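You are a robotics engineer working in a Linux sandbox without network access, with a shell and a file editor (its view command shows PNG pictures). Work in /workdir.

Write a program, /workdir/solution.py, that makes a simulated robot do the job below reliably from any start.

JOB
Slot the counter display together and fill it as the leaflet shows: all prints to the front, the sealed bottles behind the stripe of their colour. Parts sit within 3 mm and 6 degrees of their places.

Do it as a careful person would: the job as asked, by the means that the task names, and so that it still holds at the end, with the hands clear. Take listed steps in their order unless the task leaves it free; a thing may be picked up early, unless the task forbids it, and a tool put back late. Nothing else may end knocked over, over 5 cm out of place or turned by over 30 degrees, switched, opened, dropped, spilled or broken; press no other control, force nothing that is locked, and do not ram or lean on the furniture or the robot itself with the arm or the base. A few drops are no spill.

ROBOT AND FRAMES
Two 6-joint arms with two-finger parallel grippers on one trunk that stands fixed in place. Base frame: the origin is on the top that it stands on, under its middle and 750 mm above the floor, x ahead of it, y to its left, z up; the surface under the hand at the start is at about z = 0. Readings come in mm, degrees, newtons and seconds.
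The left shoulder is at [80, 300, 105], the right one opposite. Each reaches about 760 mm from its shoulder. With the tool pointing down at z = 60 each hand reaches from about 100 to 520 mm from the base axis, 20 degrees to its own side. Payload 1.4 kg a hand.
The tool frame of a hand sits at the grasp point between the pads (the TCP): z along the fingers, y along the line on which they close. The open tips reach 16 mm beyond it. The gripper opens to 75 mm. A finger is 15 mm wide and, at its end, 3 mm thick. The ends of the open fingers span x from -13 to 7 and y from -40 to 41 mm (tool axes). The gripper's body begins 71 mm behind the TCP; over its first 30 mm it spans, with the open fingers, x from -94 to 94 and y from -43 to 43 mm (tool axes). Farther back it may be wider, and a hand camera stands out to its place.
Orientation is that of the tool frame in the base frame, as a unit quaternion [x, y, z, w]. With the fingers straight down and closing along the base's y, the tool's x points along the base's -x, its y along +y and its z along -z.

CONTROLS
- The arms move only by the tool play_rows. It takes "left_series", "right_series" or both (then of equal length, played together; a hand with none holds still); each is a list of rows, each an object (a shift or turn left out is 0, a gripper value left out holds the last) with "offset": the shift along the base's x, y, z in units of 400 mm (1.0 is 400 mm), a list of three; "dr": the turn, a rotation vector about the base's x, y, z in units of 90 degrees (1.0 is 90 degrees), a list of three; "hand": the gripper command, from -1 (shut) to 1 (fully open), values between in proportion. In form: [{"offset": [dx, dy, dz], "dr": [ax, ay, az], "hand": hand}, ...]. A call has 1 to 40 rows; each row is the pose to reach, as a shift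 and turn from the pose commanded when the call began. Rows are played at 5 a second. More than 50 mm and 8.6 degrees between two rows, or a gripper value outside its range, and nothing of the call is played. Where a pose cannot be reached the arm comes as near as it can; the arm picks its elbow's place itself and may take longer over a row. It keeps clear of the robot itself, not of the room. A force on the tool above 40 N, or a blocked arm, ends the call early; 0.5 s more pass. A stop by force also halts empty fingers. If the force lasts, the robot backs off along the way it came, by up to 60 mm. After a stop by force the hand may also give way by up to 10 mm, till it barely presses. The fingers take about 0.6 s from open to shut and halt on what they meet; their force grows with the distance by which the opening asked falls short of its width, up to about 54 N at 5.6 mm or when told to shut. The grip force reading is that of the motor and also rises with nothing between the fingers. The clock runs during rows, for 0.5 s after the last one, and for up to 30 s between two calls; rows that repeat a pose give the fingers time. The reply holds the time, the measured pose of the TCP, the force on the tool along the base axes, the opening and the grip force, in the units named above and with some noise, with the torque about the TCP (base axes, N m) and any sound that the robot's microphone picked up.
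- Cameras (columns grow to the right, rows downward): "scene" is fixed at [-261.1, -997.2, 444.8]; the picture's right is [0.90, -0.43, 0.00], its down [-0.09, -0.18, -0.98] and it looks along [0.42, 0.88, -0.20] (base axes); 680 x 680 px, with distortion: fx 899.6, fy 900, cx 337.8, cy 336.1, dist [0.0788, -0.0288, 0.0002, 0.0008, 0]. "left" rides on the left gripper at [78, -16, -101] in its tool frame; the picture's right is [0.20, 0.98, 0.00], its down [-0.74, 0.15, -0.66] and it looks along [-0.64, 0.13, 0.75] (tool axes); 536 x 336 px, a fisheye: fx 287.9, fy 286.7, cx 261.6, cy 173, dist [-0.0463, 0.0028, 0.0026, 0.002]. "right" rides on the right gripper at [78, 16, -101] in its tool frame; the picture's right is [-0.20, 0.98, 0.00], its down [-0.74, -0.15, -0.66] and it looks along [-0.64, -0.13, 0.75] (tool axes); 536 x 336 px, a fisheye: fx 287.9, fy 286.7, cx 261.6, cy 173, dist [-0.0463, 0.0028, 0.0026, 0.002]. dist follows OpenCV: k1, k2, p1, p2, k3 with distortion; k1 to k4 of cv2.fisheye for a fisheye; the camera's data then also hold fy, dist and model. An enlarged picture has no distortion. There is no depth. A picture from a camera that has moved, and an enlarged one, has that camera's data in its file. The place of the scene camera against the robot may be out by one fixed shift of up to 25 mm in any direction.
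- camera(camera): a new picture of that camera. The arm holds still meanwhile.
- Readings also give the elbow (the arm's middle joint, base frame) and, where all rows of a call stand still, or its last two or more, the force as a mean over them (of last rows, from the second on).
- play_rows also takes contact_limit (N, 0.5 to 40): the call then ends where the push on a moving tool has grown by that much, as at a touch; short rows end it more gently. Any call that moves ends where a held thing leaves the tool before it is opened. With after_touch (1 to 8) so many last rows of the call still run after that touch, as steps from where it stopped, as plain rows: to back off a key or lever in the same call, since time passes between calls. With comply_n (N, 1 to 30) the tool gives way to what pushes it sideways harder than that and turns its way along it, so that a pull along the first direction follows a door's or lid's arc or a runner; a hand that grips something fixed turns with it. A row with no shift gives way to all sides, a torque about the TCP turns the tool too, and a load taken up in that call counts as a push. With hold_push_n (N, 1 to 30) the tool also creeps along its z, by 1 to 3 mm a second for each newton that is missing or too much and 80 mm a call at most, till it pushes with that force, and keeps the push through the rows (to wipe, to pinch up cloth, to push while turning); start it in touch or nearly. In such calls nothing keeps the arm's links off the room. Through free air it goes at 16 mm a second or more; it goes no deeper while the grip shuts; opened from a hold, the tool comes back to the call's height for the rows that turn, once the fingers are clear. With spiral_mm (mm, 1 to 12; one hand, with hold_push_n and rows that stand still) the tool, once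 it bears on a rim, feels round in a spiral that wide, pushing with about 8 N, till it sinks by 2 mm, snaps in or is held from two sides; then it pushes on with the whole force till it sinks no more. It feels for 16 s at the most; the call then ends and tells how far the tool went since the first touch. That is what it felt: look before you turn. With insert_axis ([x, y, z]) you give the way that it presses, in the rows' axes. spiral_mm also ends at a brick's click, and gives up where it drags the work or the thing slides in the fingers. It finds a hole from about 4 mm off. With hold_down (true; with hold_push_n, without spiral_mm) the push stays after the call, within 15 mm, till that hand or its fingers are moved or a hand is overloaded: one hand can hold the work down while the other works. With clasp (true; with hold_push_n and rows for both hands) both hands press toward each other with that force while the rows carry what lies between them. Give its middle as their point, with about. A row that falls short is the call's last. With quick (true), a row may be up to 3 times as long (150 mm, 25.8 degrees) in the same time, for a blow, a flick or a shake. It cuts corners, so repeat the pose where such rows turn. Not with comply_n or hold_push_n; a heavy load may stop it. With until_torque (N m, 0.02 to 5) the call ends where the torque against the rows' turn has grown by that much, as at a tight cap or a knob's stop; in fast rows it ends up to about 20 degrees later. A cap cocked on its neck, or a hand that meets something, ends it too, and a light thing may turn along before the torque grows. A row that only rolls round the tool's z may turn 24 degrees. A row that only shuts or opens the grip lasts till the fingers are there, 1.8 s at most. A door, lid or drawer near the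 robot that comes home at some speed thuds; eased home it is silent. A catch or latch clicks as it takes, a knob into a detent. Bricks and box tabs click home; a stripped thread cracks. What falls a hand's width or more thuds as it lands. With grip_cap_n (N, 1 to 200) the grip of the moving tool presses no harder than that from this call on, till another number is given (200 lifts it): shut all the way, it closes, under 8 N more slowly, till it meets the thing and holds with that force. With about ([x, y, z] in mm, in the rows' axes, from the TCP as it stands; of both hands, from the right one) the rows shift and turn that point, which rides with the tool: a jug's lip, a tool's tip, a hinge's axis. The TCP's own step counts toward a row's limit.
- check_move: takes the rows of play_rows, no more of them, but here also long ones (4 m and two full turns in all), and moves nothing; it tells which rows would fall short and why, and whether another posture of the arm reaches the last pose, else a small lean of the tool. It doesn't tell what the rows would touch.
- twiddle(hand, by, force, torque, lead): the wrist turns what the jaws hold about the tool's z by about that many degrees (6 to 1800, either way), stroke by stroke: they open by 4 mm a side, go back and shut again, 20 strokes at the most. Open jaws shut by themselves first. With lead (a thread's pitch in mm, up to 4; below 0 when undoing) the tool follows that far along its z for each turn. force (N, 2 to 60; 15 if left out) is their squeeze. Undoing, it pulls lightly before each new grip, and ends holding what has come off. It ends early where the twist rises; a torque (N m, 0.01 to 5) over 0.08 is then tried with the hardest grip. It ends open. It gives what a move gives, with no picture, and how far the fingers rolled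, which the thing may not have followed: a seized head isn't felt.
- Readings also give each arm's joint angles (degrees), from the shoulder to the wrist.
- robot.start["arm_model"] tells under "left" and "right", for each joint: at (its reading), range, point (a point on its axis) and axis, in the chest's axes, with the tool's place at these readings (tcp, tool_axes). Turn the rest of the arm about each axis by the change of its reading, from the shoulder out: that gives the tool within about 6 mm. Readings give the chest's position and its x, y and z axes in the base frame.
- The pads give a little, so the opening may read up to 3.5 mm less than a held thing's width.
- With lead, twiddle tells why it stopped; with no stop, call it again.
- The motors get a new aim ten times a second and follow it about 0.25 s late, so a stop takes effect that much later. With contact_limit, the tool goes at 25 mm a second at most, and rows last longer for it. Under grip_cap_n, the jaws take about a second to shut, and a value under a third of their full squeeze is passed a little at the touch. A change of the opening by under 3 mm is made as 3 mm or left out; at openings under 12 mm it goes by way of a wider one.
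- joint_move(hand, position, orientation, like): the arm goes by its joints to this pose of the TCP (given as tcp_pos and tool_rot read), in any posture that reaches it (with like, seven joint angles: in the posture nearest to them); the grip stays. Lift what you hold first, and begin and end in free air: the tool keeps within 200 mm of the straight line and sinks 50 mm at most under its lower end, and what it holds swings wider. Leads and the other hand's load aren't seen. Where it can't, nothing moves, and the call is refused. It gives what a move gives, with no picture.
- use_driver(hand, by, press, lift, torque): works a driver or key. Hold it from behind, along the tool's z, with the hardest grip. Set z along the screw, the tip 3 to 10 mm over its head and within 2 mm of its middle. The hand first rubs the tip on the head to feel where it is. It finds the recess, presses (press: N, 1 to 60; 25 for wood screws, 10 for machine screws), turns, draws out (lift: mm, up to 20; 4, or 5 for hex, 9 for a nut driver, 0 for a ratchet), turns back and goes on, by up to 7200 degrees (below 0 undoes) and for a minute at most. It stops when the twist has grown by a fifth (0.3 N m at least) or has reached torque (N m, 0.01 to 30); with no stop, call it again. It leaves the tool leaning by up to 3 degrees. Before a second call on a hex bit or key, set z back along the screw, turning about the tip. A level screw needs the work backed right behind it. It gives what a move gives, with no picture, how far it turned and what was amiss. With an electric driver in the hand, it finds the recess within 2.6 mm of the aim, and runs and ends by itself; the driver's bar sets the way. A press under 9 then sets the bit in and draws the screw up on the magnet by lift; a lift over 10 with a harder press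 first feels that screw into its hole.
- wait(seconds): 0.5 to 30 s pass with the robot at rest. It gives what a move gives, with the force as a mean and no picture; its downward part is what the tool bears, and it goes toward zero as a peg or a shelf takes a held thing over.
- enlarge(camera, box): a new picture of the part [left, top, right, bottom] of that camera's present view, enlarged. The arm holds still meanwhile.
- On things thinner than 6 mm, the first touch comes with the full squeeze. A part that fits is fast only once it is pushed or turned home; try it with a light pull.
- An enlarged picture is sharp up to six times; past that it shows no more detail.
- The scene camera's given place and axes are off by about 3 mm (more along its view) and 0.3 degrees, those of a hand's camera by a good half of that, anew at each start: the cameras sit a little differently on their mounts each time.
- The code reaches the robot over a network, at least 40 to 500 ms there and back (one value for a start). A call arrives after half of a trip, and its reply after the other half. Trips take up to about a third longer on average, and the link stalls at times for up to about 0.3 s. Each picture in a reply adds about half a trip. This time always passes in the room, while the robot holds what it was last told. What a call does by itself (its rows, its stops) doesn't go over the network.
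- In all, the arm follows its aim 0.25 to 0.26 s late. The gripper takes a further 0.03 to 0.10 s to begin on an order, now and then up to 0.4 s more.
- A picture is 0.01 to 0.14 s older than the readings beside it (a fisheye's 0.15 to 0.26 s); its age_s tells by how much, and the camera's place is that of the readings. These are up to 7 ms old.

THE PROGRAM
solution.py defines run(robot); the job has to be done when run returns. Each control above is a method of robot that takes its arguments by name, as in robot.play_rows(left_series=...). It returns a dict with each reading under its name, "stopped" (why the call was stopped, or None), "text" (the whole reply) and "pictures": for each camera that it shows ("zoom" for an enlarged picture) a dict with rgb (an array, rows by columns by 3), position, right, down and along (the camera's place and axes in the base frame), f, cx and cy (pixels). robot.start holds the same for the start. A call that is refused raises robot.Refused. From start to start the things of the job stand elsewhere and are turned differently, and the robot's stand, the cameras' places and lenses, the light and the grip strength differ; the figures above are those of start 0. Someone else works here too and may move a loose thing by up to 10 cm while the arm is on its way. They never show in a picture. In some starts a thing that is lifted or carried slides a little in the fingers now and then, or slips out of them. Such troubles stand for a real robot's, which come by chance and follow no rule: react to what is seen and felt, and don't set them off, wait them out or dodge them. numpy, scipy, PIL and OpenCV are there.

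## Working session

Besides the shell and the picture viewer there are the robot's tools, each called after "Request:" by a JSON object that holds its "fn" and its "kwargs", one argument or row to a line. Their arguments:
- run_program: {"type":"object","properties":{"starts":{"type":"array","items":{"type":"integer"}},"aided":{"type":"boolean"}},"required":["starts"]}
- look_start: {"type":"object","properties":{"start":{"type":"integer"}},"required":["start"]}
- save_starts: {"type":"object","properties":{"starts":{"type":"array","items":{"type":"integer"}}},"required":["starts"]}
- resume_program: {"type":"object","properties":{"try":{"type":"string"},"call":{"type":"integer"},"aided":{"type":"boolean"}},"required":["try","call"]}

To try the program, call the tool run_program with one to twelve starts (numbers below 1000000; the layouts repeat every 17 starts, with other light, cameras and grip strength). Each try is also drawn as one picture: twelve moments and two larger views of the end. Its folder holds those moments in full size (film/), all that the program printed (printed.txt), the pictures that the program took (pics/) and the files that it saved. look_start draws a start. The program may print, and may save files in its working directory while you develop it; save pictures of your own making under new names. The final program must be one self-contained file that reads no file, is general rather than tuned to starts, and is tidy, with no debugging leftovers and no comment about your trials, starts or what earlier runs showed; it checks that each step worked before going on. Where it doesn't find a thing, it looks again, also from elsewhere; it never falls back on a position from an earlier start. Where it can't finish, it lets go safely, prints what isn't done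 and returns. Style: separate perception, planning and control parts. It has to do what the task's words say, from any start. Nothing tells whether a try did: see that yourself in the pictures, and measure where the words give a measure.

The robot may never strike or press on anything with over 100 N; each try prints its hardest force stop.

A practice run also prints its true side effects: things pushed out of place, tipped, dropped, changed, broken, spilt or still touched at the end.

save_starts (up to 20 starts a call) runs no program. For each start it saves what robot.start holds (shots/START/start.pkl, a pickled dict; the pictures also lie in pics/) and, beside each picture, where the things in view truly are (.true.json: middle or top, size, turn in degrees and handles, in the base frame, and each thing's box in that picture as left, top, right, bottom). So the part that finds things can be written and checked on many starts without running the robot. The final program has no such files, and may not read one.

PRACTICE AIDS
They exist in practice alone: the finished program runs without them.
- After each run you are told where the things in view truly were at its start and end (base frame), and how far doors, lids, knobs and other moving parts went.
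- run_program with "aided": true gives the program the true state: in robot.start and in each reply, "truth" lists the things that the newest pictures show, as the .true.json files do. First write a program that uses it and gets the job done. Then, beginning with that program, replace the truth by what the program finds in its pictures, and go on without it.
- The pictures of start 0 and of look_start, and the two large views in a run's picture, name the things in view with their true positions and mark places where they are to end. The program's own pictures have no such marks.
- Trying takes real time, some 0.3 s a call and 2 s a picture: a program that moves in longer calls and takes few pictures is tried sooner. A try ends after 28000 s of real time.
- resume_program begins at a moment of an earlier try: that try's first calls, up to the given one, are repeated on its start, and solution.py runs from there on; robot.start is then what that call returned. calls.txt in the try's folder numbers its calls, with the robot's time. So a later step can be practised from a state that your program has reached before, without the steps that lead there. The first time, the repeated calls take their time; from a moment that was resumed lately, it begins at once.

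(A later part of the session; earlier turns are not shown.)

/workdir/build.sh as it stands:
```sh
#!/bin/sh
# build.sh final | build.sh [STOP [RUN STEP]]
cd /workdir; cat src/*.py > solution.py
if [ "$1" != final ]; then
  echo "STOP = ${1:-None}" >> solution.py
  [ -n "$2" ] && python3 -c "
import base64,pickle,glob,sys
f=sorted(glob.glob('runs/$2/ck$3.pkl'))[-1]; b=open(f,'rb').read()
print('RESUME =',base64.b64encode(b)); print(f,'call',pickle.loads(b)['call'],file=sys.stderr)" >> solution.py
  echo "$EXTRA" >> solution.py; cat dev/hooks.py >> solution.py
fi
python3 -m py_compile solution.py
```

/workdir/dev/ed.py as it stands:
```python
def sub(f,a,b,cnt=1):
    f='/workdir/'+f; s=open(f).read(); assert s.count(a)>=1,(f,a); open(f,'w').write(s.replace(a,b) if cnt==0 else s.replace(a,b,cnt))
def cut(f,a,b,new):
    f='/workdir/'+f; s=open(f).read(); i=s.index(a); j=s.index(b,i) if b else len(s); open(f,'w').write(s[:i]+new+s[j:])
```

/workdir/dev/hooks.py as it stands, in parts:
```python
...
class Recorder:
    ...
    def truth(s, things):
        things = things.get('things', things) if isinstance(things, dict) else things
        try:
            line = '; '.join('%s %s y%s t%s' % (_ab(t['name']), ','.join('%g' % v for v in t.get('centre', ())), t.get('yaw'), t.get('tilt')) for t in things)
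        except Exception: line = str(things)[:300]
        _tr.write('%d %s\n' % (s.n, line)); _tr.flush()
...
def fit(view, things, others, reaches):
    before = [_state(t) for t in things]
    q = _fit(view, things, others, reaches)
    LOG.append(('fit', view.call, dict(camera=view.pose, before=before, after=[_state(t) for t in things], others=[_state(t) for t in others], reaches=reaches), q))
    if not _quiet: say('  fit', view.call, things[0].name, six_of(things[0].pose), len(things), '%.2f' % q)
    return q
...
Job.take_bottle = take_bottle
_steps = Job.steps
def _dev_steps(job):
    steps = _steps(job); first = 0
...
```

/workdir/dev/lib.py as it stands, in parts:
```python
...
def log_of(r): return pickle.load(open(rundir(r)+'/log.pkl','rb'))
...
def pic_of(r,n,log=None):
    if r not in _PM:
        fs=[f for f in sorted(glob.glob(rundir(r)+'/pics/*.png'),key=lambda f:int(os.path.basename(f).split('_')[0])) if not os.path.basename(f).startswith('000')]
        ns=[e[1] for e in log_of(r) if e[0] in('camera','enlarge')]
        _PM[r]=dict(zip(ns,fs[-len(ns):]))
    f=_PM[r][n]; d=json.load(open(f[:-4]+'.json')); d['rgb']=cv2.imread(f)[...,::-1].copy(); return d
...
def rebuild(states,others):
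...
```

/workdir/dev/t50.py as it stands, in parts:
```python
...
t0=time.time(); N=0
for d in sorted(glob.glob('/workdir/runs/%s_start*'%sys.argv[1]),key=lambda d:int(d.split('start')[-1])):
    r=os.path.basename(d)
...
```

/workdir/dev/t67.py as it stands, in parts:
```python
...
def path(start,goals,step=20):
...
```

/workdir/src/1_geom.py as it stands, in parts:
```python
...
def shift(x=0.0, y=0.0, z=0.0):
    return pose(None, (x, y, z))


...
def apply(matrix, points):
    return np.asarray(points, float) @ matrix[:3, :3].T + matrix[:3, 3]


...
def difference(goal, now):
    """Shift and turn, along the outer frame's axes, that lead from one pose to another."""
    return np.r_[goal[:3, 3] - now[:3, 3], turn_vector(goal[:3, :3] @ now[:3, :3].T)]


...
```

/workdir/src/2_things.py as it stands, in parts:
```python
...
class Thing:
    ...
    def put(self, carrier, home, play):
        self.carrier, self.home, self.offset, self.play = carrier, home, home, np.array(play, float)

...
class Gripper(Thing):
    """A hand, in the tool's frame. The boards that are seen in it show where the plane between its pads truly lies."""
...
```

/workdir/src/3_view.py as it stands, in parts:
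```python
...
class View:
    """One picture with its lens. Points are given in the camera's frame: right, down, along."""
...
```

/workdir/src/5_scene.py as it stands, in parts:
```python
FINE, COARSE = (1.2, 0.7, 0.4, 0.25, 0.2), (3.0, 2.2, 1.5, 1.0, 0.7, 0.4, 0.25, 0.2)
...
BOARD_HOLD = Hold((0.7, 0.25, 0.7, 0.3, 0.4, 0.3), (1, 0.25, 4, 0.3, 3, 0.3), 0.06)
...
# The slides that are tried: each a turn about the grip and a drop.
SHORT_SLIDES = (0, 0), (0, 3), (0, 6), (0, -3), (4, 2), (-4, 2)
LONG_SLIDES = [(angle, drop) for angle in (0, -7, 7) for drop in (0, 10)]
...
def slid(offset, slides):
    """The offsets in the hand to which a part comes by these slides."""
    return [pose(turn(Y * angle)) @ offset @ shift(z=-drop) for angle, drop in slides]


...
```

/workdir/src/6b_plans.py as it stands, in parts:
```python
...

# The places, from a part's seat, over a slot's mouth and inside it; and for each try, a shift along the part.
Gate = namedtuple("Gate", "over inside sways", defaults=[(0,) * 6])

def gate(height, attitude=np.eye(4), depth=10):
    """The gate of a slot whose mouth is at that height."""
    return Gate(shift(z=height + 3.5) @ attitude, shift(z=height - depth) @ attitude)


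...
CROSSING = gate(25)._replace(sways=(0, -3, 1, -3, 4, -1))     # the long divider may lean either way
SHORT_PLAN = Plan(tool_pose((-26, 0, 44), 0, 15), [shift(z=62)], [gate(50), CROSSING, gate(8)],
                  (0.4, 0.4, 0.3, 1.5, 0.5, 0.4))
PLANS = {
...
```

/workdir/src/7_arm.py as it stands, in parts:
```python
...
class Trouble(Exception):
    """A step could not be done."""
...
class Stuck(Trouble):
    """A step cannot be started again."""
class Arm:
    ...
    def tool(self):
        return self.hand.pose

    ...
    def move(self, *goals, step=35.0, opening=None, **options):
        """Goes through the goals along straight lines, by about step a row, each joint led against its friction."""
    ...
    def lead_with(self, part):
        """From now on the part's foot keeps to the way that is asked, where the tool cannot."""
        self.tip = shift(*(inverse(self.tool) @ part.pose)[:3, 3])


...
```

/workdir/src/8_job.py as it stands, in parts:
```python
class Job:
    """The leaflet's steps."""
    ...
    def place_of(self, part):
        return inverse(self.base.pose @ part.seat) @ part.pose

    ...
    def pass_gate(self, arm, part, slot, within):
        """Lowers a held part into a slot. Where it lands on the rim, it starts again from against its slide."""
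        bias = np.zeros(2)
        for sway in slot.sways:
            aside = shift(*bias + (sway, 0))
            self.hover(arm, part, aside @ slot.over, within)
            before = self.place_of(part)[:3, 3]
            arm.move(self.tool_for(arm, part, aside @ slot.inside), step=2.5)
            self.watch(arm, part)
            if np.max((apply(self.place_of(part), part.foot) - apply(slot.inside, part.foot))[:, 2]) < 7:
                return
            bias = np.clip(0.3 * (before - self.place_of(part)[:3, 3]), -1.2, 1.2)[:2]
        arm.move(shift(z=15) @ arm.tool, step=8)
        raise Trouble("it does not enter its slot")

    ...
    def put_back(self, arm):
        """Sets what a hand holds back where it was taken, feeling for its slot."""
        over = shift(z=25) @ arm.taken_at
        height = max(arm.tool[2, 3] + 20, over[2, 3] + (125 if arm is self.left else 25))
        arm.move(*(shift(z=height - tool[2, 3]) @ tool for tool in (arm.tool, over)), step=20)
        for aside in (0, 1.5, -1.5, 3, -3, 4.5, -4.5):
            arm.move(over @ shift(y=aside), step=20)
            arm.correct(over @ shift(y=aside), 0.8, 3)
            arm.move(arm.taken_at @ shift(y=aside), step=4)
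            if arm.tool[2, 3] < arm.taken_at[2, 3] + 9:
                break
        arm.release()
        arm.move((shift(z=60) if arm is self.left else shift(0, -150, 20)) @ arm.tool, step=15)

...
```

```bash
cd /workdir; sed -n '598,$p' runs/030_start73/trace.txt | cut -c1-170; python3 - <<'E'
for l in open('runs/030_start73/truth.txt'):
    n=int(l.split()[0])
    if n>=284 or 29<=n<=34:
        print(n, '; '.join(x for x in l.strip().split(' ',1)[1].split('; ') if x.split()[0] in('sd','tsb') ))
E
grep -h "GATE [lr]sd 8" runs/02[5689]*/trace.txt runs/030*/trace.txt | awk '{print $NF}' | sort -n | uniq -c | tr '\n' ';'; sed -n 55,68p runs/030_start73/trace.txt | cut -c1-170
```

```text
  TROUBLE 284 Trouble('it does not enter its slot')
  move 285 l [300.  64. 207.] miss [-1.9  1.1  1.3  0.2 -0.1  0.2] dq [ 0.2 -0.4  0.2  0.2  0.3  0.3] sag [ 0.2 -0.1 -0.2  0.5  0.1  0.2]
  move 286 l [299.  63.  84.] miss [-2.3  0.1  3.2  0.1 -0.2  0.3] dq [ 0.4 -0.6 -0.   0.4  0.3  0.6] sag [ 0.2 -0.1 -0.2  0.5  0.1  0.2]
  move 287 l [301.  63.  80.] miss [-0.7  0.2 -0.5  0.3  0.1 -0.1] dq [ 0.2  0.1 -0.   0.1  0.3  0.1] sag [-0.   0.2 -0.2  0.2 -0.1 -0.2]
  move 288 l [302.  64.  80.] miss [-0.   0.6 -0.2  0.   0.3  0.2] dq [-0.2  0.1 -0.1  0.2 -0.2  0.1] sag [-0.1  0.2 -0.2  0.1 -0.3 -0.2]
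  move 289 l [301.  63.  65.] miss [-0.2  0.1  9.1 -0.1  0.3  0. ] dq [-0.1 -0.4 -1.6  2.2 -0.1 -0. ] sag [-0.1  0.2 -0.2  0.1 -0.3 -0.2]
  move 290 l [302.  64.  80.] miss [-1.   0.7 -0.2  0.4  0.5 -0.1] dq [ 0.   0.3 -0.4  0.7 -0.1 -0. ] sag [-0.1  0.2 -0.2  0.1 -0.3 -0.2]
  move 291 l [304.  62.  80.] miss [ 0.7 -1.  -0.3  0.   0.  -0.1] dq [ 0.   0.3 -0.3  0.  -0.1 -0.1] sag [-0.1 -0.   0.  -0.3 -0.2 -0.2]
  move 292 l [302.  64.  79.] miss [-1.3  0.8 -1.5  0.3  0.3 -0.2] dq [ 0.   0.   0.3  0.  -0.1 -0.1] sag [-0.1 -0.2  0.2 -0.3 -0.2 -0.1]
  move 293 l [303.  62.  81.] miss [ 0.1 -0.7  0.5 -0.1  0.  -0.1] dq [ 0.   0.  -0.1  0.  -0.1 -0.1] sag [-0.2 -0.2 -0.  -0.3 -0.1 -0.1]
  move 294 l [303.  61.  73.] miss [-0.  -1.6 17.6 -1.2 -0.9 -0.1] dq [ 0.1 -2.  -1.6  2.  -0.2  0. ] sag [-0.2 -0.2 -0.  -0.3 -0.1 -0.1]
  move 295 l [299.  64.  82.] miss [-0.7  1.5  1.1 -0.2  0.1  0.1] dq [-0.2 -0.4  0.3  0.1 -0.2 -0. ] sag [-0.2 -0.2 -0.  -0.3 -0.1 -0.1]
  move 296 l [302.  62.  80.] miss [ 1.4 -0.5 -0.2 -0.2 -0.1  0.1] dq [-0.2  0.1 -0.1 -0.2 -0.1 -0. ] sag [-0.1  0.1 -0.2 -0.4 -0.1 -0.1]
  move 297 l [300.  63.  80.] miss [-0.2  0.5 -0.   0.2  0.3 -0.1] dq [-0.1  0.1 -0.1  0.2 -0.1 -0.1] sag [ 0.  -0.  -0.1 -0.2  0.  -0. ]
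  move 298 l [301.  62.  64.] miss [ 1.2 -0.8  8.9 -0.2 -0.3 -0.1] dq [-0.  -0.5 -1.4  1.6 -0.  -0.1] sag [ 0.  -0.  -0.1 -0.2  0.  -0. ]
  move 300 l [301.  62. 124.] miss [-0.1 -0.3 -1.4  0.   0.1  0. ] dq [ 0.   0.1  0.2 -0.2 -0.  -0. ] sag [ 0.  -0.  -0.1 -0.2  0.  -0. ]
  move 301 l [301.  62. 170.] miss [-0.3  0.8  0.2 -0.2 -0.3 -0.3] dq [-0.  -0.5  0.6 -0.4  0.  -0.4] sag [ 0.  -0.  -0.1 -0.2  0.  -0. ]
  move 302 r [469.  -2. 210.] miss [-2.1 -0.7 -6.2 -0.7  1.1 -0.2] dq [0.1 0.2 0.5 0.6 0.4 0.1] sag [ 0.1 -0.  -0.2  0.2  0.4  0.3]
  move 303 r [469.  -2. 186.] miss [-1.5 -0.3 -5.  -0.6  1.1 -0.2] dq [0.1 0.3 0.2 0.6 0.3 0.2] sag [ 0.1 -0.  -0.2  0.2  0.4  0.3]
  move 304 r [471.  -2. 189.] miss [ 0.  -0.  -1.9 -0.5  0.2 -0.1] dq [ 0.1  0.3 -0.4  0.7  0.4 -0.2] sag [-0.  -0.2 -0.3 -0.2  0.2  0.2]
  move 305 r [471.  -2. 189.] miss [ 0.2  0.1 -2.2 -0.3  0.3 -0.2] dq [ 0.1  0.1  0.1 -0.1  0.3  0.2] sag [-0.1 -0.4 -0.  -0.6 -0.   0.3]
  move 306 r [472.  -1. 190.] miss [ 1.5  0.5 -1.1 -0.1 -0.1 -0.3] dq [ 0.1  0.1  0.2 -0.7  0.3  0.4] sag [-0.1 -0.5 -0.1 -0.6 -0.2  0.2]
  move 307 r [475.   1. 173.] miss [ 4.3  2.3  7.4  1.2 -2.4  0.5] dq [-0.  -0.1 -0.3 -1.7 -0.6 -0.4] sag [-0.1 -0.5 -0.1 -0.6 -0.2  0.2]
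  move 309 r [ 477. -151.  196.] miss [ 1.  -1.7  2.8 -0.2 -0.6  0. ] dq [-0.2  0.2 -1.1  1.   0.3 -0.7] sag [-0.1 -0.5 -0.1 -0.6 -0.2  0.2]
  move 310 r [ 477. -151.  197.] miss [ 0.5  0.5  0.9 -0.1 -0.4  0. ] dq [ 0.1  0.  -0.2  0.   0.  -0.2] sag [-0.1 -0.5 -0.1 -0.6 -0.2  0.2]
END call 310 t 429.8 cpu 117.648702233
29 sd 266,40,33 y-90.0 t3; sd 300,40,33 y-90.0 t3; tsb 474,40,101 y-90.0 t2
30 sd 266,40,33 y-90.0 t3; sd 300,40,33 y-90.0 t3; tsb 474,40,101 y-90.0 t2
31 sd 266,40,33 y-90.0 t3; sd 300,40,33 y-90.0 t3; tsb 471,40,101 y-90.0 t0
32 sd 266,40,33 y-90.0 t3; sd 300,40,33 y-90.0 t3; tsb 468,38,123 y-90.0 t1
33 sd 266,40,33 y-90.0 t3; sd 300,40,33 y-90.0 t3; tsb 468,-118,125 y-91.0 t3
34 sd 266,40,33 y-90.0 t3; sd 300,40,33 y-90.0 t3; tsb 468,-118,125 y-91.0 t3
284 sd 267,40,33 y-90.0 t0; sd 293,262,54 y0.0 t4; tsb 471,-118,125 y-91.0 t2
285 sd 267,40,33 y-90.0 t0; sd 296,41,179 y-90.0 t8; tsb 471,-118,125 y-91.0 t2
286 sd 267,40,33 y-90.0 t0; sd 299,41,57 y-90.0 t8; tsb 471,-118,125 y-91.0 t2
287 sd 267,40,33 y-90.0 t0; sd 300,41,53 y-90.0 t8; tsb 471,-118,125 y-91.0 t2
288 sd 267,40,33 y-90.0 t0; sd 301,42,53 y-90.0 t8; tsb 471,-118,125 y-91.0 t2
289 sd 267,40,33 y-90.0 t0; sd 301,41,38 y-90.0 t8; tsb 471,-118,125 y-91.0 t2
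290 sd 266,40,33 y-90.0 t0; sd 301,42,53 y-90.0 t8; tsb 471,-118,125 y-91.0 t2
291 sd 266,40,33 y-90.0 t0; sd 303,40,53 y-90.0 t8; tsb 471,-118,125 y-91.0 t2
292 sd 266,40,33 y-90.0 t0; sd 301,42,52 y-90.0 t8; tsb 471,-118,125 y-91.0 t2
293 sd 266,40,33 y-90.0 t0; sd 302,40,54 y-90.0 t8; tsb 471,-118,125 y-91.0 t2
294 sd 266,40,33 y-90.0 t0; sd 303,39,48 y-90.0 t6; tsb 471,-118,125 y-91.0 t2
295 sd 266,40,33 y-90.0 t0; sd 298,42,55 y-90.0 t7; tsb 471,-118,125 y-91.0 t2
296 sd 266,40,33 y-90.0 t0; sd 300,40,53 y-90.0 t7; tsb 471,-118,125 y-91.0 t2
297 sd 266,40,33 y-90.0 t0; sd 299,41,53 y-90.0 t8; tsb 471,-118,125 y-91.0 t2
298 sd 266,40,33 y-90.0 t0; sd 300,40,38 y-90.0 t7; tsb 471,-118,125 y-91.0 t2
299 sd 266,40,33 y-90.0 t0; sd 298,36,33 y-90.0 t5; tsb 471,-118,125 y-91.0 t2
300 sd 266,40,33 y-90.0 t0; sd 298,36,33 y-90.0 t5; tsb 471,-118,125 y-91.0 t2
301 sd 266,40,33 y-90.0 t0; sd 298,36,33 y-90.0 t5; tsb 471,-118,125 y-91.0 t2
302 sd 266,40,33 y-90.0 t0; sd 298,36,33 y-90.0 t5; tsb 466,38,144 y-90.0 t2
303 sd 266,40,33 y-90.0 t0; sd 298,36,33 y-90.0 t5; tsb 467,39,119 y-90.0 t2
304 sd 266,40,33 y-90.0 t0; sd 298,36,33 y-90.0 t5; tsb 469,39,122 y-90.0 t1
305 sd 266,40,33 y-90.0 t0; sd 298,36,33 y-90.0 t5; tsb 469,39,122 y-90.0 t1
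306 sd 266,40,33 y-90.0 t0; sd 298,36,33 y-90.0 t5; tsb 471,40,124 y-90.0 t1
307 sd 266,40,33 y-90.0 t0; sd 298,36,33 y-90.0 t5; tsb 477,43,110 y-90.0 t2
308 sd 266,40,33 y-90.0 t0; sd 298,36,33 y-90.0 t5; tsb 475,52,100 y-88.0 t5
309 sd 266,40,33 y-90.0 t0; sd 298,36,33 y-90.0 t5; tsb 452,54,36 y-88.0 t73
310 sd 266,40,33 y-90.0 t0; sd 298,36,33 y-90.0 t5; tsb 452,54,36 y-88.0 t73
     29 4;     30 5;     33 6;      3 7;      3 8;      3 9;      3 10;      3 11;      1 12;      2 13;      1 14;      1 15;      1 19;      1 37;      1 47;      1 56;  best_of 22 rack 1 0.63 play 4 [-1.6 -0.3 -4.2  0.1  0.4 -0.1]
  best_of 22 base 1 0.75 play 4 [ 1.8 -0.7 -3.2 -0.7 -0.   0.1]
  calibrated [ 0.2  0.1  1.   1.5  2.  -2.9  0.  -0.   0.4  0.1  1.  -0.3  0.5 -0.1  0.  -0.  -1.5 -2.7 -0.9] [293.6 239.6  -0.7   0.3   0.    0.2] [354.7  40.1   0.    0
  move 23 r [473. -59. 166.] miss [-0.7  0.6 -2.1 -0.4  0.5 -0.1] dq [ 0.2  0.2 -0.1  0.4  0.4  0. ] sag [ 0.1  0.1 -0.1  0.3 -0.1 -0.1]
  fit 24 rack [353.   39.6  -3.7  -0.3   0.3  -0.3] 9 0.75
  move 25 r [470. -12. 164.] miss [-1.8  1.  -0.1  0.3  0.1  0.7] dq [ 0.1  0.1  0.   0.2 -0.7 -0.4] sag [ 0.1  0.1 -0.1  0.3 -0.1 -0.1]
  move 26 r [471. -12. 163.] miss [-0.6  0.8 -0.7  0.1  0.   0.4] dq [ 0.1  0.1 -0.1  0.1 -0.2 -0.2] sag [ 0.1  0.  -0.1  0.2  0.2  0.2]
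  fit 27 rack [352.9  39.6  -3.2  -0.2   0.1  -0.5] 9 0.64
  move 28 r [470.  -2. 165.] miss [-1.  -0.2  0.7 -0.1  0.1  0.2] dq [ 0.   0.  -0.4  0.9 -0.2 -0.4] sag [ 0.1  0.  -0.1  0.2  0.2  0.2]
  move 29 r [472.  -1. 163.] miss [ 0.1  0.7 -1.7  0.1  0.   0. ] dq [ 0.   0.   0.5 -0.9 -0.1  0.4] sag [ 0.1 -0.   0.1 -0.3  0.3  0.5]
  move 30 r [471.  -2. 164.] miss [-1.  -0.2 -0.4 -0.1  0.4 -0. ] dq [-0.  -0.   0.1  0.2 -0.1  0.1] sag [ 0.1 -0.  -0.2  0.2  0.4  0.3]
  grip 31 r 3.4 [-3.6  0.2  1.1]
  move 32 r [471.  -3. 189.] miss [-1.  -1.7 -3.1 -0.8  1.  -0.1] dq [-0.   0.4 -0.6  1.8  0.4 -0.4] sag [ 0.1 -0.  -0.2  0.2  0.4  0.3]
  move 33 r [ 469. -158.  189.] miss [-1.  -4.4 -5.4 -1.7  0.8  0.2] dq [-0.2  0.9 -1.1  2.2  1.7 -1.2] sag [ 0.1 -0.  -0.2  0.2  0.4  0.3]
```

```bash
cd /workdir; cat > dev/t76.py <<'E'
from lib import *
tot=0
for d in sorted(glob.glob('/workdir/runs/%s_start*'%sys.argv[1])):
    r=d.split('/')[-1]; L=log_of(r); by={}
    for e in L:
        if e[0]=='fit' and e[2]['before'][0]['carrier']=='gripper' and 'bottle' not in e[2]['before'][0]['name'] and e[2]['before'][0]['name']!='sign': by.setdefault(e[1],[]).append(e)
    out=[]
    for n,es in by.items():
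        if len(es)<8: continue
        v=View(pic_of(r,n)); v.pose=es[0][2]['camera']
        T,O=rebuild(es[1][2]['before'],es[1][2]['others']); t=T[0]; taken=t.offset.copy()
        hand=Gripper(); hand.offset=t.carrier.offset
        t.put(hand,slid(taken,[(8,1)])[0],BOARD_HOLD.slid); q=fit(v,[t],O,FINE); tot+=1
        a=es[0][3]; b=max(e[3] for e in es[1:8])
        if q>max(a+.06,.4,b): out.append('%d %s a%.2f b%.2f q%.2f'%(n,t.name[:9],a,b,q))
    print(r,out,flush=True)
print(tot)
E
cd dev; (OMP_NUM_THREADS=1 timeout 550 python3 t76.py 030 > ../v/t76a.txt 2>&1 &) ; OMP_NUM_THREADS=1 timeout 550 python3 t76.py 029; cat ../v/t76a.txt
```

```text
029_start60 []
029_start61 []
029_start62 []
029_start63 []
029_start64 []
029_start65 []
029_start66 []
029_start67 []
029_start68 []
029_start69 []
029_start70 []
029_start71 []
566
030_start67 []
030_start72 []
030_start73 ['149 left shor a0.40 b0.51 q0.54', '180 left shor a0.46 b0.46 q0.55', '218 left shor a0.41 b0.41 q0.49', '237 left shor a0.50 b0.50 q0.57', '257 left shor a0.44 b0.44 q0.52', '263 left shor a0.42 b0.42 q0.49', '276 left shor a0.44 b0.44 q0.51']
030_start74 []
030_start75 []
030_start76 []
030_start77 []
030_start78 []
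030_start79 []
030_start80 []
030_start81 []
```

```bash
cd /workdir; cat > /tmp/e.py <<'E'
import sys; sys.path.insert(0,'dev')
from ed import sub
sub('src/5_scene.py',"SHORT_SLIDES = (0, 0), (0, 3), (0, 6), (0, -3), (4, 2), (-4, 2)","SHORT_SLIDES = (0, 0), (0, 3), (0, 6), (0, -3), (4, 2), (-4, 2), (8, 0)")
sub('src/6b_plans.py','''# The places, from a part's seat, over a slot's mouth and inside it; and for each try, a shift along the part.
Gate = namedtuple("Gate", "over inside sways", defaults=[(0,) * 6])''','''# The places, from a part's seat, over a slot's mouth and inside it; for each try, a shift along the part;
# and whether the part, let go on the slot's rim, would stand there by itself.
Gate = namedtuple("Gate", "over inside sways stands", defaults=[(0,) * 6, False])''')
sub('src/6b_plans.py','''[gate(50), CROSSING, gate(8)],
                  (0.4''','''[gate(50), CROSSING, gate(8)._replace(stands=True)],
                  (0.4''')
sub('src/8_job.py','''        """Lowers a held part into a slot. Where it lands on the rim, it starts again from against its slide."""
        bias = np.zeros(2)
        for sway in slot.sways:''','''        """Lowers a held part into a slot. Where it lands on the rim, it starts again from against its slide.

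        A part that has tilted in the fingers seems higher than it is, so each try asks for a little less depth.
        """
        bias = np.zeros(2)
        for tried, sway in enumerate(slot.sways):''')
sub('src/8_job.py','''            if np.max((apply(self.place_of(part), part.foot) - apply(slot.inside, part.foot))[:, 2]) < 7:
                return
''','''            short_by = np.max((apply(self.place_of(part), part.foot) - apply(slot.inside, part.foot))[:, 2])
            if short_by < 7 + 0.3 * tried:
                return
''')
sub('src/8_job.py','''        arm.move(shift(z=15) @ arm.tool, step=8)
        raise Trouble("it does not enter its slot")''','''        if not slot.stands:
            arm.move(shift(z=15) @ arm.tool, step=8)
            raise Trouble("it does not enter its slot")''')
sub('src/8_job.py','''        over = shift(z=25) @ arm.taken_at
''','''        arm.lead_with(arm.load)
        over = shift(z=25) @ arm.taken_at
''')
E
python3 /tmp/e.py; awk 'length>120{print FILENAME": "FNR}' src/*.py; grep -n "SHORT_PLAN = " -A2 src/6b_plans.py
```

```text
40:SHORT_PLAN = Plan(tool_pose((-26, 0, 44), 0, 15), [shift(z=62)], [gate(50), CROSSING, gate(8)._replace(stands=True)],
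41-                  (0.4, 0.4, 0.3, 1.5, 0.5, 0.4))
42-PLANS = {
```

```bash
cd /workdir; cat > /tmp/e.py <<'E'
import sys; sys.path.insert(0,'dev')
from ed import sub
sub('src/8_job.py','''            if arm.tool[2, 3] < arm.taken_at[2, 3] + 9:
                break''','''            if np.linalg.norm(difference(arm.tool @ arm.tip, arm.taken_at @ arm.tip)[:3]) < 9:
                break''')
sub('dev/hooks.py','''_steps = Job.steps
''','''if globals().get('FAIL'):
    _lower = Job.lower
    def lower(job, arm, part, plan):
        if FAIL in part.name: raise Stuck('given up for practice')
        return _lower(job, arm, part, plan)
    Job.lower = lower
_steps = Job.steps
''')
E
python3 /tmp/e.py; EXTRA="FAIL='left side'" ./build.sh None
```

```text
(no output)
```

Request:
{"fn": "run_program", "kwargs": {
  "starts": [73,56,76,78,79,82],
  "aided": true
}}

```text
start 73: the program ran to its end; ended at 156 s after 77 calls; force stops 0; side effects: none; picture: runs/031_start73/film.png
truly, at the start (base frame, mm): price ticket middle [234.0, 40.0, 24.0], turned -90.0 degrees; short divider middle [266.0, 40.0, 33.0], turned -90.0 degrees; short divider middle [300.0, 40.0, 33.0], turned -90.0 degrees; long divider middle [335.0, 40.0, 33.0], turned -90.0 degrees; striped front board middle [369.0, 40.0, 34.0], turned -90.0 degrees; sloped side board middle [403.0, 40.0, 51.0], turned -90.0 degrees; sloped side board middle [437.0, 40.0, 51.0], turned -90.0 degrees; tall sign board middle [474.0, 40.0, 101.0], turned -90.0 degrees; sealed lemon spray middle [409.0, 480.0, 64.0], turned 3.0 degrees; sealed mint spray middle [277.0, 473.0, 64.0], turned 53.0 degrees; sealed rose spray middle [448.0, 326.0, 60.0], turned -154.0 degrees; sealed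 lemon spray middle [281.0, 407.0, 64.0], turned 153.0 degrees; sealed mint spray middle [413.0, 414.0, 64.0], turned -157.0 degrees; sealed rose spray middle [343.0, 477.0, 64.0], turned -107.0 degrees; dust cap middle [395.0, -248.0, 112.0], turned 40.0 degrees; black spray button middle [395.0, -248.0, 113.0], slid to -0.0 (shut 0.0, open 6.0)
truly, at the end (base frame, mm): price ticket middle [234.0, 40.0, 24.0], turned -90.0 degrees; short divider middle [268.0, 40.0, 33.0], turned -90.0 degrees; short divider middle [302.0, 40.0, 33.0], turned -90.0 degrees; long divider middle [336.0, 40.0, 33.0], turned -90.0 degrees; striped front board middle [370.0, 40.0, 34.0], turned -90.0 degrees; sloped side board middle [404.0, 40.0, 51.0], turned -90.0 degrees; sloped side board middle [438.0, 40.0, 51.0], turned -90.0 degrees; tall sign board middle [474.0, 39.0, 101.0], turned -90.0 degrees; sealed lemon spray middle [409.0, 480.0, 64.0], turned 3.0 degrees; sealed mint spray middle [277.0, 473.0, 64.0], turned 53.0 degrees; sealed rose spray middle [448.0, 326.0, 60.0], turned -154.0 degrees; sealed lemon spray middle [281.0, 407.0, 64.0], turned 153.0 degrees; sealed mint spray middle [413.0, 414.0, 64.0], turned -157.0 degrees; sealed rose spray middle [343.0, 477.0, 64.0], turned -107.0 degrees; dust cap middle [395.0, -248.0, 112.0], turned 40.0 degrees; black spray button middle [395.0, -248.0, 113.0], slid to -0.0 (shut 0.0, open 6.0)
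truly, parts that move: black spray button slides from 0 (shut) to 6 (open) mm: -0 at the start, -0 to -0 on the way, -0 at the end; white spray button slides from 0 (shut) to 6 (open) mm: -0 at the start, -0 to -0 on the way, -0 at the end
Could not fit the left side board: given up for practice.
Not done: fit the left side board; fit the right side board; fit the long divider; fit the left short divider; fit the right short divider; fit the front board; put in bottle 1 of 6; put in bottle 2 of 6; put in bottle 3 of 6; put in bottle 4 of 6; put in bottle 5 of 6; put in bottle 6 of 6; fit the sign; fit the price ticket; stand the price ticket upright

start 56: the program ran to its end; ended at 134 s after 60 calls; force stops 0; side effects: none; picture: runs/031_start56/film.png
truly, at the start (base frame, mm): price ticket middle [234.0, 40.0, 24.0], turned -90.0 degrees; short divider middle [266.0, 40.0, 33.0], turned -90.0 degrees; short divider middle [300.0, 40.0, 33.0], turned -90.0 degrees; long divider middle [335.0, 40.0, 33.0], turned -90.0 degrees; striped front board middle [369.0, 40.0, 34.0], turned -90.0 degrees; sloped side board middle [403.0, 40.0, 51.0], turned -90.0 degrees; sloped side board middle [437.0, 40.0, 51.0], turned -90.0 degrees; tall sign board middle [474.0, 40.0, 101.0], turned -90.0 degrees; sealed lemon spray middle [409.0, 480.0, 64.0], turned 3.0 degrees; sealed mint spray middle [277.0, 473.0, 64.0], turned 53.0 degrees; sealed rose spray middle [448.0, 326.0, 60.0], turned -154.0 degrees; sealed lemon spray middle [281.0, 407.0, 64.0], turned 153.0 degrees; sealed mint spray middle [413.0, 414.0, 64.0], turned -157.0 degrees; sealed rose spray middle [343.0, 477.0, 64.0], turned -107.0 degrees; dust cap middle [395.0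, -248.0, 112.0], turned 40.0 degrees; black spray button middle [395.0, -248.0, 113.0], slid to -0.0 (shut 0.0, open 6.0)
truly, at the end (base frame, mm): price ticket middle [234.0, 40.0, 24.0], turned -90.0 degrees; short divider middle [266.0, 40.0, 33.0], turned -90.0 degrees; short divider middle [300.0, 40.0, 33.0], turned -90.0 degrees; long divider middle [335.0, 40.0, 33.0], turned -90.0 degrees; striped front board middle [369.0, 40.0, 34.0], turned -90.0 degrees; sloped side board middle [403.0, 38.0, 51.0], turned -90.0 degrees; sloped side board middle [437.0, 40.0, 51.0], turned -90.0 degrees; tall sign board middle [472.0, 40.0, 101.0], turned -90.0 degrees; sealed lemon spray middle [409.0, 480.0, 64.0], turned 3.0 degrees; sealed mint spray middle [277.0, 473.0, 64.0], turned 53.0 degrees; sealed rose spray middle [448.0, 326.0, 60.0], turned -154.0 degrees; sealed lemon spray middle [281.0, 407.0, 64.0], turned 153.0 degrees; sealed mint spray middle [413.0, 414.0, 64.0], turned -157.0 degrees; sealed rose spray middle [343.0, 477.0, 64.0], turned -107.0 degrees; sprayer middle [472.0, -277.0, 56.0], turned -70.0 degrees; sprayer middle [395.0, -248.0, 56.0], turned 40.0 degrees
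truly, parts that move: black spray button slides from 0 (shut) to 6 (open) mm: -0 at the start, -0 to -0 on the way, -0 at the end
Could not fit the left side board: given up for practice.
Not done: fit the left side board; fit the right side board; fit the long divider; fit the left short divider; fit the right short divider; fit the front board; put in bottle 1 of 6; put in bottle 2 of 6; put in bottle 3 of 6; put in bottle 4 of 6; put in bottle 5 of 6; put in bottle 6 of 6; fit the sign; fit the price ticket; stand the price ticket upright

start 76: the program ran to its end; ended at 133 s after 60 calls; force stops 0; side effects: none; picture: runs/031_start76/film.png
truly, at the start (base frame, mm): price ticket middle [234.0, 40.0, 24.0], turned -90.0 degrees; short divider middle [266.0, 40.0, 33.0], turned -90.0 degrees; short divider middle [300.0, 40.0, 33.0], turned -90.0 degrees; long divider middle [335.0, 40.0, 33.0], turned -90.0 degrees; striped front board middle [369.0, 40.0, 34.0], turned -90.0 degrees; sloped side board middle [403.0, 40.0, 51.0], turned -90.0 degrees; sloped side board middle [437.0, 40.0, 51.0], turned -90.0 degrees; tall sign board middle [474.0, 40.0, 101.0], turned -90.0 degrees; sealed lemon spray middle [372.0, 463.0, 64.0], turned 0.0 degrees; sealed mint spray middle [240.0, 462.0, 64.0], turned 50.0 degrees; sealed rose spray middle [306.0, 397.0, 64.0], turned 100.0 degrees; sealed lemon spray middle [240.0, 396.0, 64.0], turned 150.0 degrees; sealed mint spray middle [461.0, 337.0, 60.0], turned 129.0 degrees; sealed rose spray middle [306.0, 463.0, 64.0], turned -110.0 degrees; dust cap middle [395.0, -248.0, 112.0], turned 40.0 degrees; black spray button middle [395.0, -248.0, 113.0], slid to -0.0 (shut 0.0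, open 6.0)
truly, at the end (base frame, mm): price ticket middle [234.0, 40.0, 24.0], turned -90.0 degrees; short divider middle [266.0, 40.0, 33.0], turned -90.0 degrees; short divider middle [300.0, 40.0, 33.0], turned -90.0 degrees; long divider middle [335.0, 40.0, 33.0], turned -90.0 degrees; striped front board middle [369.0, 40.0, 34.0], turned -90.0 degrees; sloped side board middle [403.0, 40.0, 51.0], turned -90.0 degrees; sloped side board middle [437.0, 40.0, 51.0], turned -90.0 degrees; tall sign board middle [471.0, 42.0, 101.0], turned -90.0 degrees; sealed lemon spray middle [372.0, 463.0, 64.0], turned 0.0 degrees; sealed mint spray middle [240.0, 462.0, 64.0], turned 50.0 degrees; sealed rose spray middle [306.0, 397.0, 64.0], turned 100.0 degrees; sealed lemon spray middle [240.0, 396.0, 64.0], turned 150.0 degrees; sealed mint spray middle [461.0, 337.0, 60.0], turned 129.0 degrees; sealed rose spray middle [306.0, 463.0, 64.0], turned -110.0 degrees; sprayer middle [395.0, -248.0, 56.0], turned 40.0 degrees; sprayer middle [472.0, -277.0, 56.0], turned -70.0 degrees
truly, parts that move: black spray button slides from 0 (shut) to 6 (open) mm: -0 at the start, -0 to -0 on the way, -0 at the end
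Could not fit the left side board: given up for practice.
Not done: fit the left side board; fit the right side board; fit the long divider; fit the left short divider; fit the right short divider; fit the front board; put in bottle 1 of 6; put in bottle 2 of 6; put in bottle 3 of 6; put in bottle 4 of 6; put in bottle 5 of 6; put in bottle 6 of 6; fit the sign; fit the price ticket; stand the price ticket upright

start 78: the program ran to its end; ended at 150 s after 69 calls; force stops 0; side effects: none; picture: runs/031_start78/film.png
truly, at the start (base frame, mm): price ticket middle [234.0, 40.0, 24.0], turned -90.0 degrees; short divider middle [266.0, 40.0, 33.0], turned -90.0 degrees; short divider middle [300.0, 40.0, 33.0], turned -90.0 degrees; long divider middle [335.0, 40.0, 33.0], turned -90.0 degrees; striped front board middle [369.0, 40.0, 34.0], turned -90.0 degrees; sloped side board middle [403.0, 40.0, 51.0], turned -90.0 degrees; sloped side board middle [437.0, 40.0, 51.0], turned -90.0 degrees; tall sign board middle [474.0, 40.0, 101.0], turned -90.0 degrees; sealed lemon spray middle [379.0, 480.0, 64.0], turned -6.0 degrees; sealed mint spray middle [247.0, 493.0, 64.0], turned 44.0 degrees; sealed rose spray middle [378.0, 406.0, 64.0], turned 156.0 degrees; sealed lemon spray middle [255.0, 421.0, 64.0], turned -140.0 degrees; sealed mint spray middle [461.0, 327.0, 60.0], turned -147.0 degrees; sealed rose spray middle [313.0, 487.0, 64.0], turned -116.0 degrees; dust cap middle [395.0, -248.0, 112.0], turned 40.0 degrees; black spray button middle [395.0, -248.0, 113.0], slid to -0.0 (shut 0.0, open 6.0)
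truly, at the end (base frame, mm): price ticket middle [234.0, 40.0, 24.0], turned -90.0 degrees; short divider middle [266.0, 40.0, 33.0], turned -90.0 degrees; short divider middle [300.0, 40.0, 33.0], turned -90.0 degrees; long divider middle [335.0, 40.0, 33.0], turned -90.0 degrees; striped front board middle [369.0, 40.0, 34.0], turned -90.0 degrees; sloped side board middle [403.0, 39.0, 51.0], turned -90.0 degrees; sloped side board middle [437.0, 40.0, 51.0], turned -90.0 degrees; tall sign board middle [468.0, 46.0, 101.0], turned -90.0 degrees; sealed lemon spray middle [379.0, 480.0, 64.0], turned -6.0 degrees; sealed mint spray middle [247.0, 493.0, 64.0], turned 44.0 degrees; sealed rose spray middle [378.0, 406.0, 64.0], turned 156.0 degrees; sealed lemon spray middle [255.0, 421.0, 64.0], turned -140.0 degrees; sealed mint spray middle [461.0, 327.0, 60.0], turned -147.0 degrees; sealed rose spray middle [313.0, 487.0, 64.0], turned -116.0 degrees; dust cap middle [395.0, -248.0, 112.0], turned 40.0 degrees; black spray button middle [395.0, -248.0, 113.0], slid to -0.0 (shut 0.0, open 6.0)
truly, parts that move: black spray button slides from 0 (shut) to 6 (open) mm: -0 at the start, -0 to -0 on the way, -0 at the end
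Could not fit the left side board: given up for practice.
Not done: fit the left side board; fit the right side board; fit the long divider; fit the left short divider; fit the right short divider; fit the front board; put in bottle 1 of 6; put in bottle 2 of 6; put in bottle 3 of 6; put in bottle 4 of 6; put in bottle 5 of 6; put in bottle 6 of 6; fit the sign; fit the price ticket; stand the price ticket upright

start 79: the program ran to its end; ended at 142 s after 60 calls; force stops 0; side effects: none; picture: runs/031_start79/film.png
truly, at the start (base frame, mm): price ticket middle [234.0, 40.0, 24.0], turned -90.0 degrees; short divider middle [266.0, 40.0, 33.0], turned -90.0 degrees; short divider middle [300.0, 40.0, 33.0], turned -90.0 degrees; long divider middle [335.0, 40.0, 33.0], turned -90.0 degrees; striped front board middle [369.0, 40.0, 34.0], turned -90.0 degrees; sloped side board middle [403.0, 40.0, 51.0], turned -90.0 degrees; sloped side board middle [437.0, 40.0, 51.0], turned -90.0 degrees; tall sign board middle [474.0, 40.0, 101.0], turned -90.0 degrees; sealed lemon spray middle [416.0, 473.0, 64.0], turned -4.0 degrees; sealed mint spray middle [284.0, 481.0, 64.0], turned 46.0 degrees; sealed rose spray middle [345.0, 411.0, 64.0], turned 96.0 degrees; sealed lemon spray middle [280.0, 416.0, 64.0], turned 146.0 degrees; sealed mint spray middle [411.0, 407.0, 64.0], turned -164.0 degrees; sealed rose spray middle [350.0, 477.0, 64.0], turned -114.0 degrees; dust cap middle [395.0, -248.0, 112.0], turned 40.0 degrees; black spray button middle [395.0, -248.0, 113.0], slid to -0.0 (shut 0.0, open 6.0)
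truly, at the end (base frame, mm): price ticket middle [234.0, 40.0, 24.0], turned -90.0 degrees; short divider middle [266.0, 40.0, 33.0], turned -90.0 degrees; short divider middle [300.0, 40.0, 33.0], turned -90.0 degrees; long divider middle [335.0, 40.0, 33.0], turned -90.0 degrees; striped front board middle [369.0, 40.0, 34.0], turned -90.0 degrees; sloped side board middle [403.0, 39.0, 51.0], turned -90.0 degrees; sloped side board middle [437.0, 40.0, 51.0], turned -90.0 degrees; tall sign board middle [474.0, 39.0, 101.0], turned -90.0 degrees; sealed lemon spray middle [416.0, 473.0, 64.0], turned -4.0 degrees; sealed mint spray middle [284.0, 481.0, 64.0], turned 46.0 degrees; sealed rose spray middle [345.0, 411.0, 64.0], turned 96.0 degrees; sealed lemon spray middle [280.0, 416.0, 64.0], turned 146.0 degrees; sealed mint spray middle [411.0, 407.0, 64.0], turned -164.0 degrees; sealed rose spray middle [350.0, 477.0, 64.0], turned -114.0 degrees; dust cap middle [395.0, -248.0, 112.0], turned 40.0 degrees; black spray button middle [395.0, -248.0, 113.0], slid to -0.0 (shut 0.0, open 6.0)
truly, parts that move: black spray button slides from 0 (shut) to 6 (open) mm: -0 at the start, -0 to -0 on the way, -0 at the end; pink spray button slides from 0 (shut) to 6 (open) mm: -0 at the start, -0 to -0 on the way, -0 at the end
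Could not fit the left side board: given up for practice.
Not done: fit the left side board; fit the right side board; fit the long divider; fit the left short divider; fit the right short divider; fit the front board; put in bottle 1 of 6; put in bottle 2 of 6; put in bottle 3 of 6; put in bottle 4 of 6; put in bottle 5 of 6; put in bottle 6 of 6; fit the sign; fit the price ticket; stand the price ticket upright

start 82: the program ran to its end; ended at 144 s after 65 calls; force stops 0; side effects: none; picture: runs/031_start82/film.png
truly, at the start (base frame, mm): price ticket middle [234.0, 40.0, 24.0], turned -90.0 degrees; short divider middle [266.0, 40.0, 33.0], turned -90.0 degrees; short divider middle [300.0, 40.0, 33.0], turned -90.0 degrees; long divider middle [335.0, 40.0, 33.0], turned -90.0 degrees; striped front board middle [369.0, 40.0, 34.0], turned -90.0 degrees; sloped side board middle [403.0, 40.0, 51.0], turned -90.0 degrees; sloped side board middle [437.0, 40.0, 51.0], turned -90.0 degrees; tall sign board middle [474.0, 40.0, 101.0], turned -90.0 degrees; sealed lemon spray middle [431.0, 462.0, 64.0], turned -9.0 degrees; sealed mint spray middle [301.0, 484.0, 64.0], turned 41.0 degrees; sealed rose spray middle [355.0, 408.0, 64.0], turned 91.0 degrees; sealed lemon spray middle [290.0, 419.0, 64.0], turned 141.0 degrees; sealed mint spray middle [416.0, 339.0, 60.0], turned -77.0 degrees; sealed rose spray middle [366.0, 473.0, 64.0], turned -119.0 degrees; dust cap middle [395.0, -248.0, 112.0], turned 40.0 degrees; black spray button middle [395.0, -248.0, 113.0], slid to -0.0 (shut 0.0, open 6.0)
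truly, at the end (base frame, mm): price ticket middle [234.0, 40.0, 24.0], turned -90.0 degrees; short divider middle [266.0, 40.0, 33.0], turned -90.0 degrees; short divider middle [300.0, 40.0, 33.0], turned -90.0 degrees; long divider middle [335.0, 40.0, 33.0], turned -90.0 degrees; striped front board middle [369.0, 40.0, 34.0], turned -90.0 degrees; sloped side board middle [403.0, 41.0, 51.0], turned -90.0 degrees; sloped side board middle [437.0, 40.0, 51.0], turned -90.0 degrees; tall sign board middle [471.0, 38.0, 101.0], turned -90.0 degrees; sealed lemon spray middle [431.0, 462.0, 64.0], turned -9.0 degrees; sealed mint spray middle [301.0, 484.0, 64.0], turned 41.0 degrees; sealed rose spray middle [355.0, 408.0, 64.0], turned 91.0 degrees; sealed lemon spray middle [290.0, 419.0, 64.0], turned 141.0 degrees; sealed mint spray middle [416.0, 339.0, 60.0], turned -77.0 degrees; sealed rose spray middle [366.0, 473.0, 64.0], turned -119.0 degrees; dust cap middle [395.0, -248.0, 112.0], turned 40.0 degrees; black spray button middle [395.0, -248.0, 113.0], slid to -0.0 (shut 0.0, open 6.0)
truly, parts that move: black spray button slides from 0 (shut) to 6 (open) mm: -0 at the start, -0 to -0 on the way, -0 at the end; white spray button slides from 0 (shut) to 6 (open) mm: -0 at the start, -0 to -0 on the way, -0 at the end
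Could not fit the left side board: given up for practice.
Not done: fit the left side board; fit the right side board; fit the long divider; fit the left short divider; fit the right short divider; fit the front board; put in bottle 1 of 6; put in bottle 2 of 6; put in bottle 3 of 6; put in bottle 4 of 6; put in bottle 5 of 6; put in bottle 6 of 6; fit the sign; fit the price ticket; stand the price ticket upright
```

```bash
cd /workdir; ./build.sh None; grep -c "FAIL=" solution.py; cp -r src bak/src_032
```

```text
0
```

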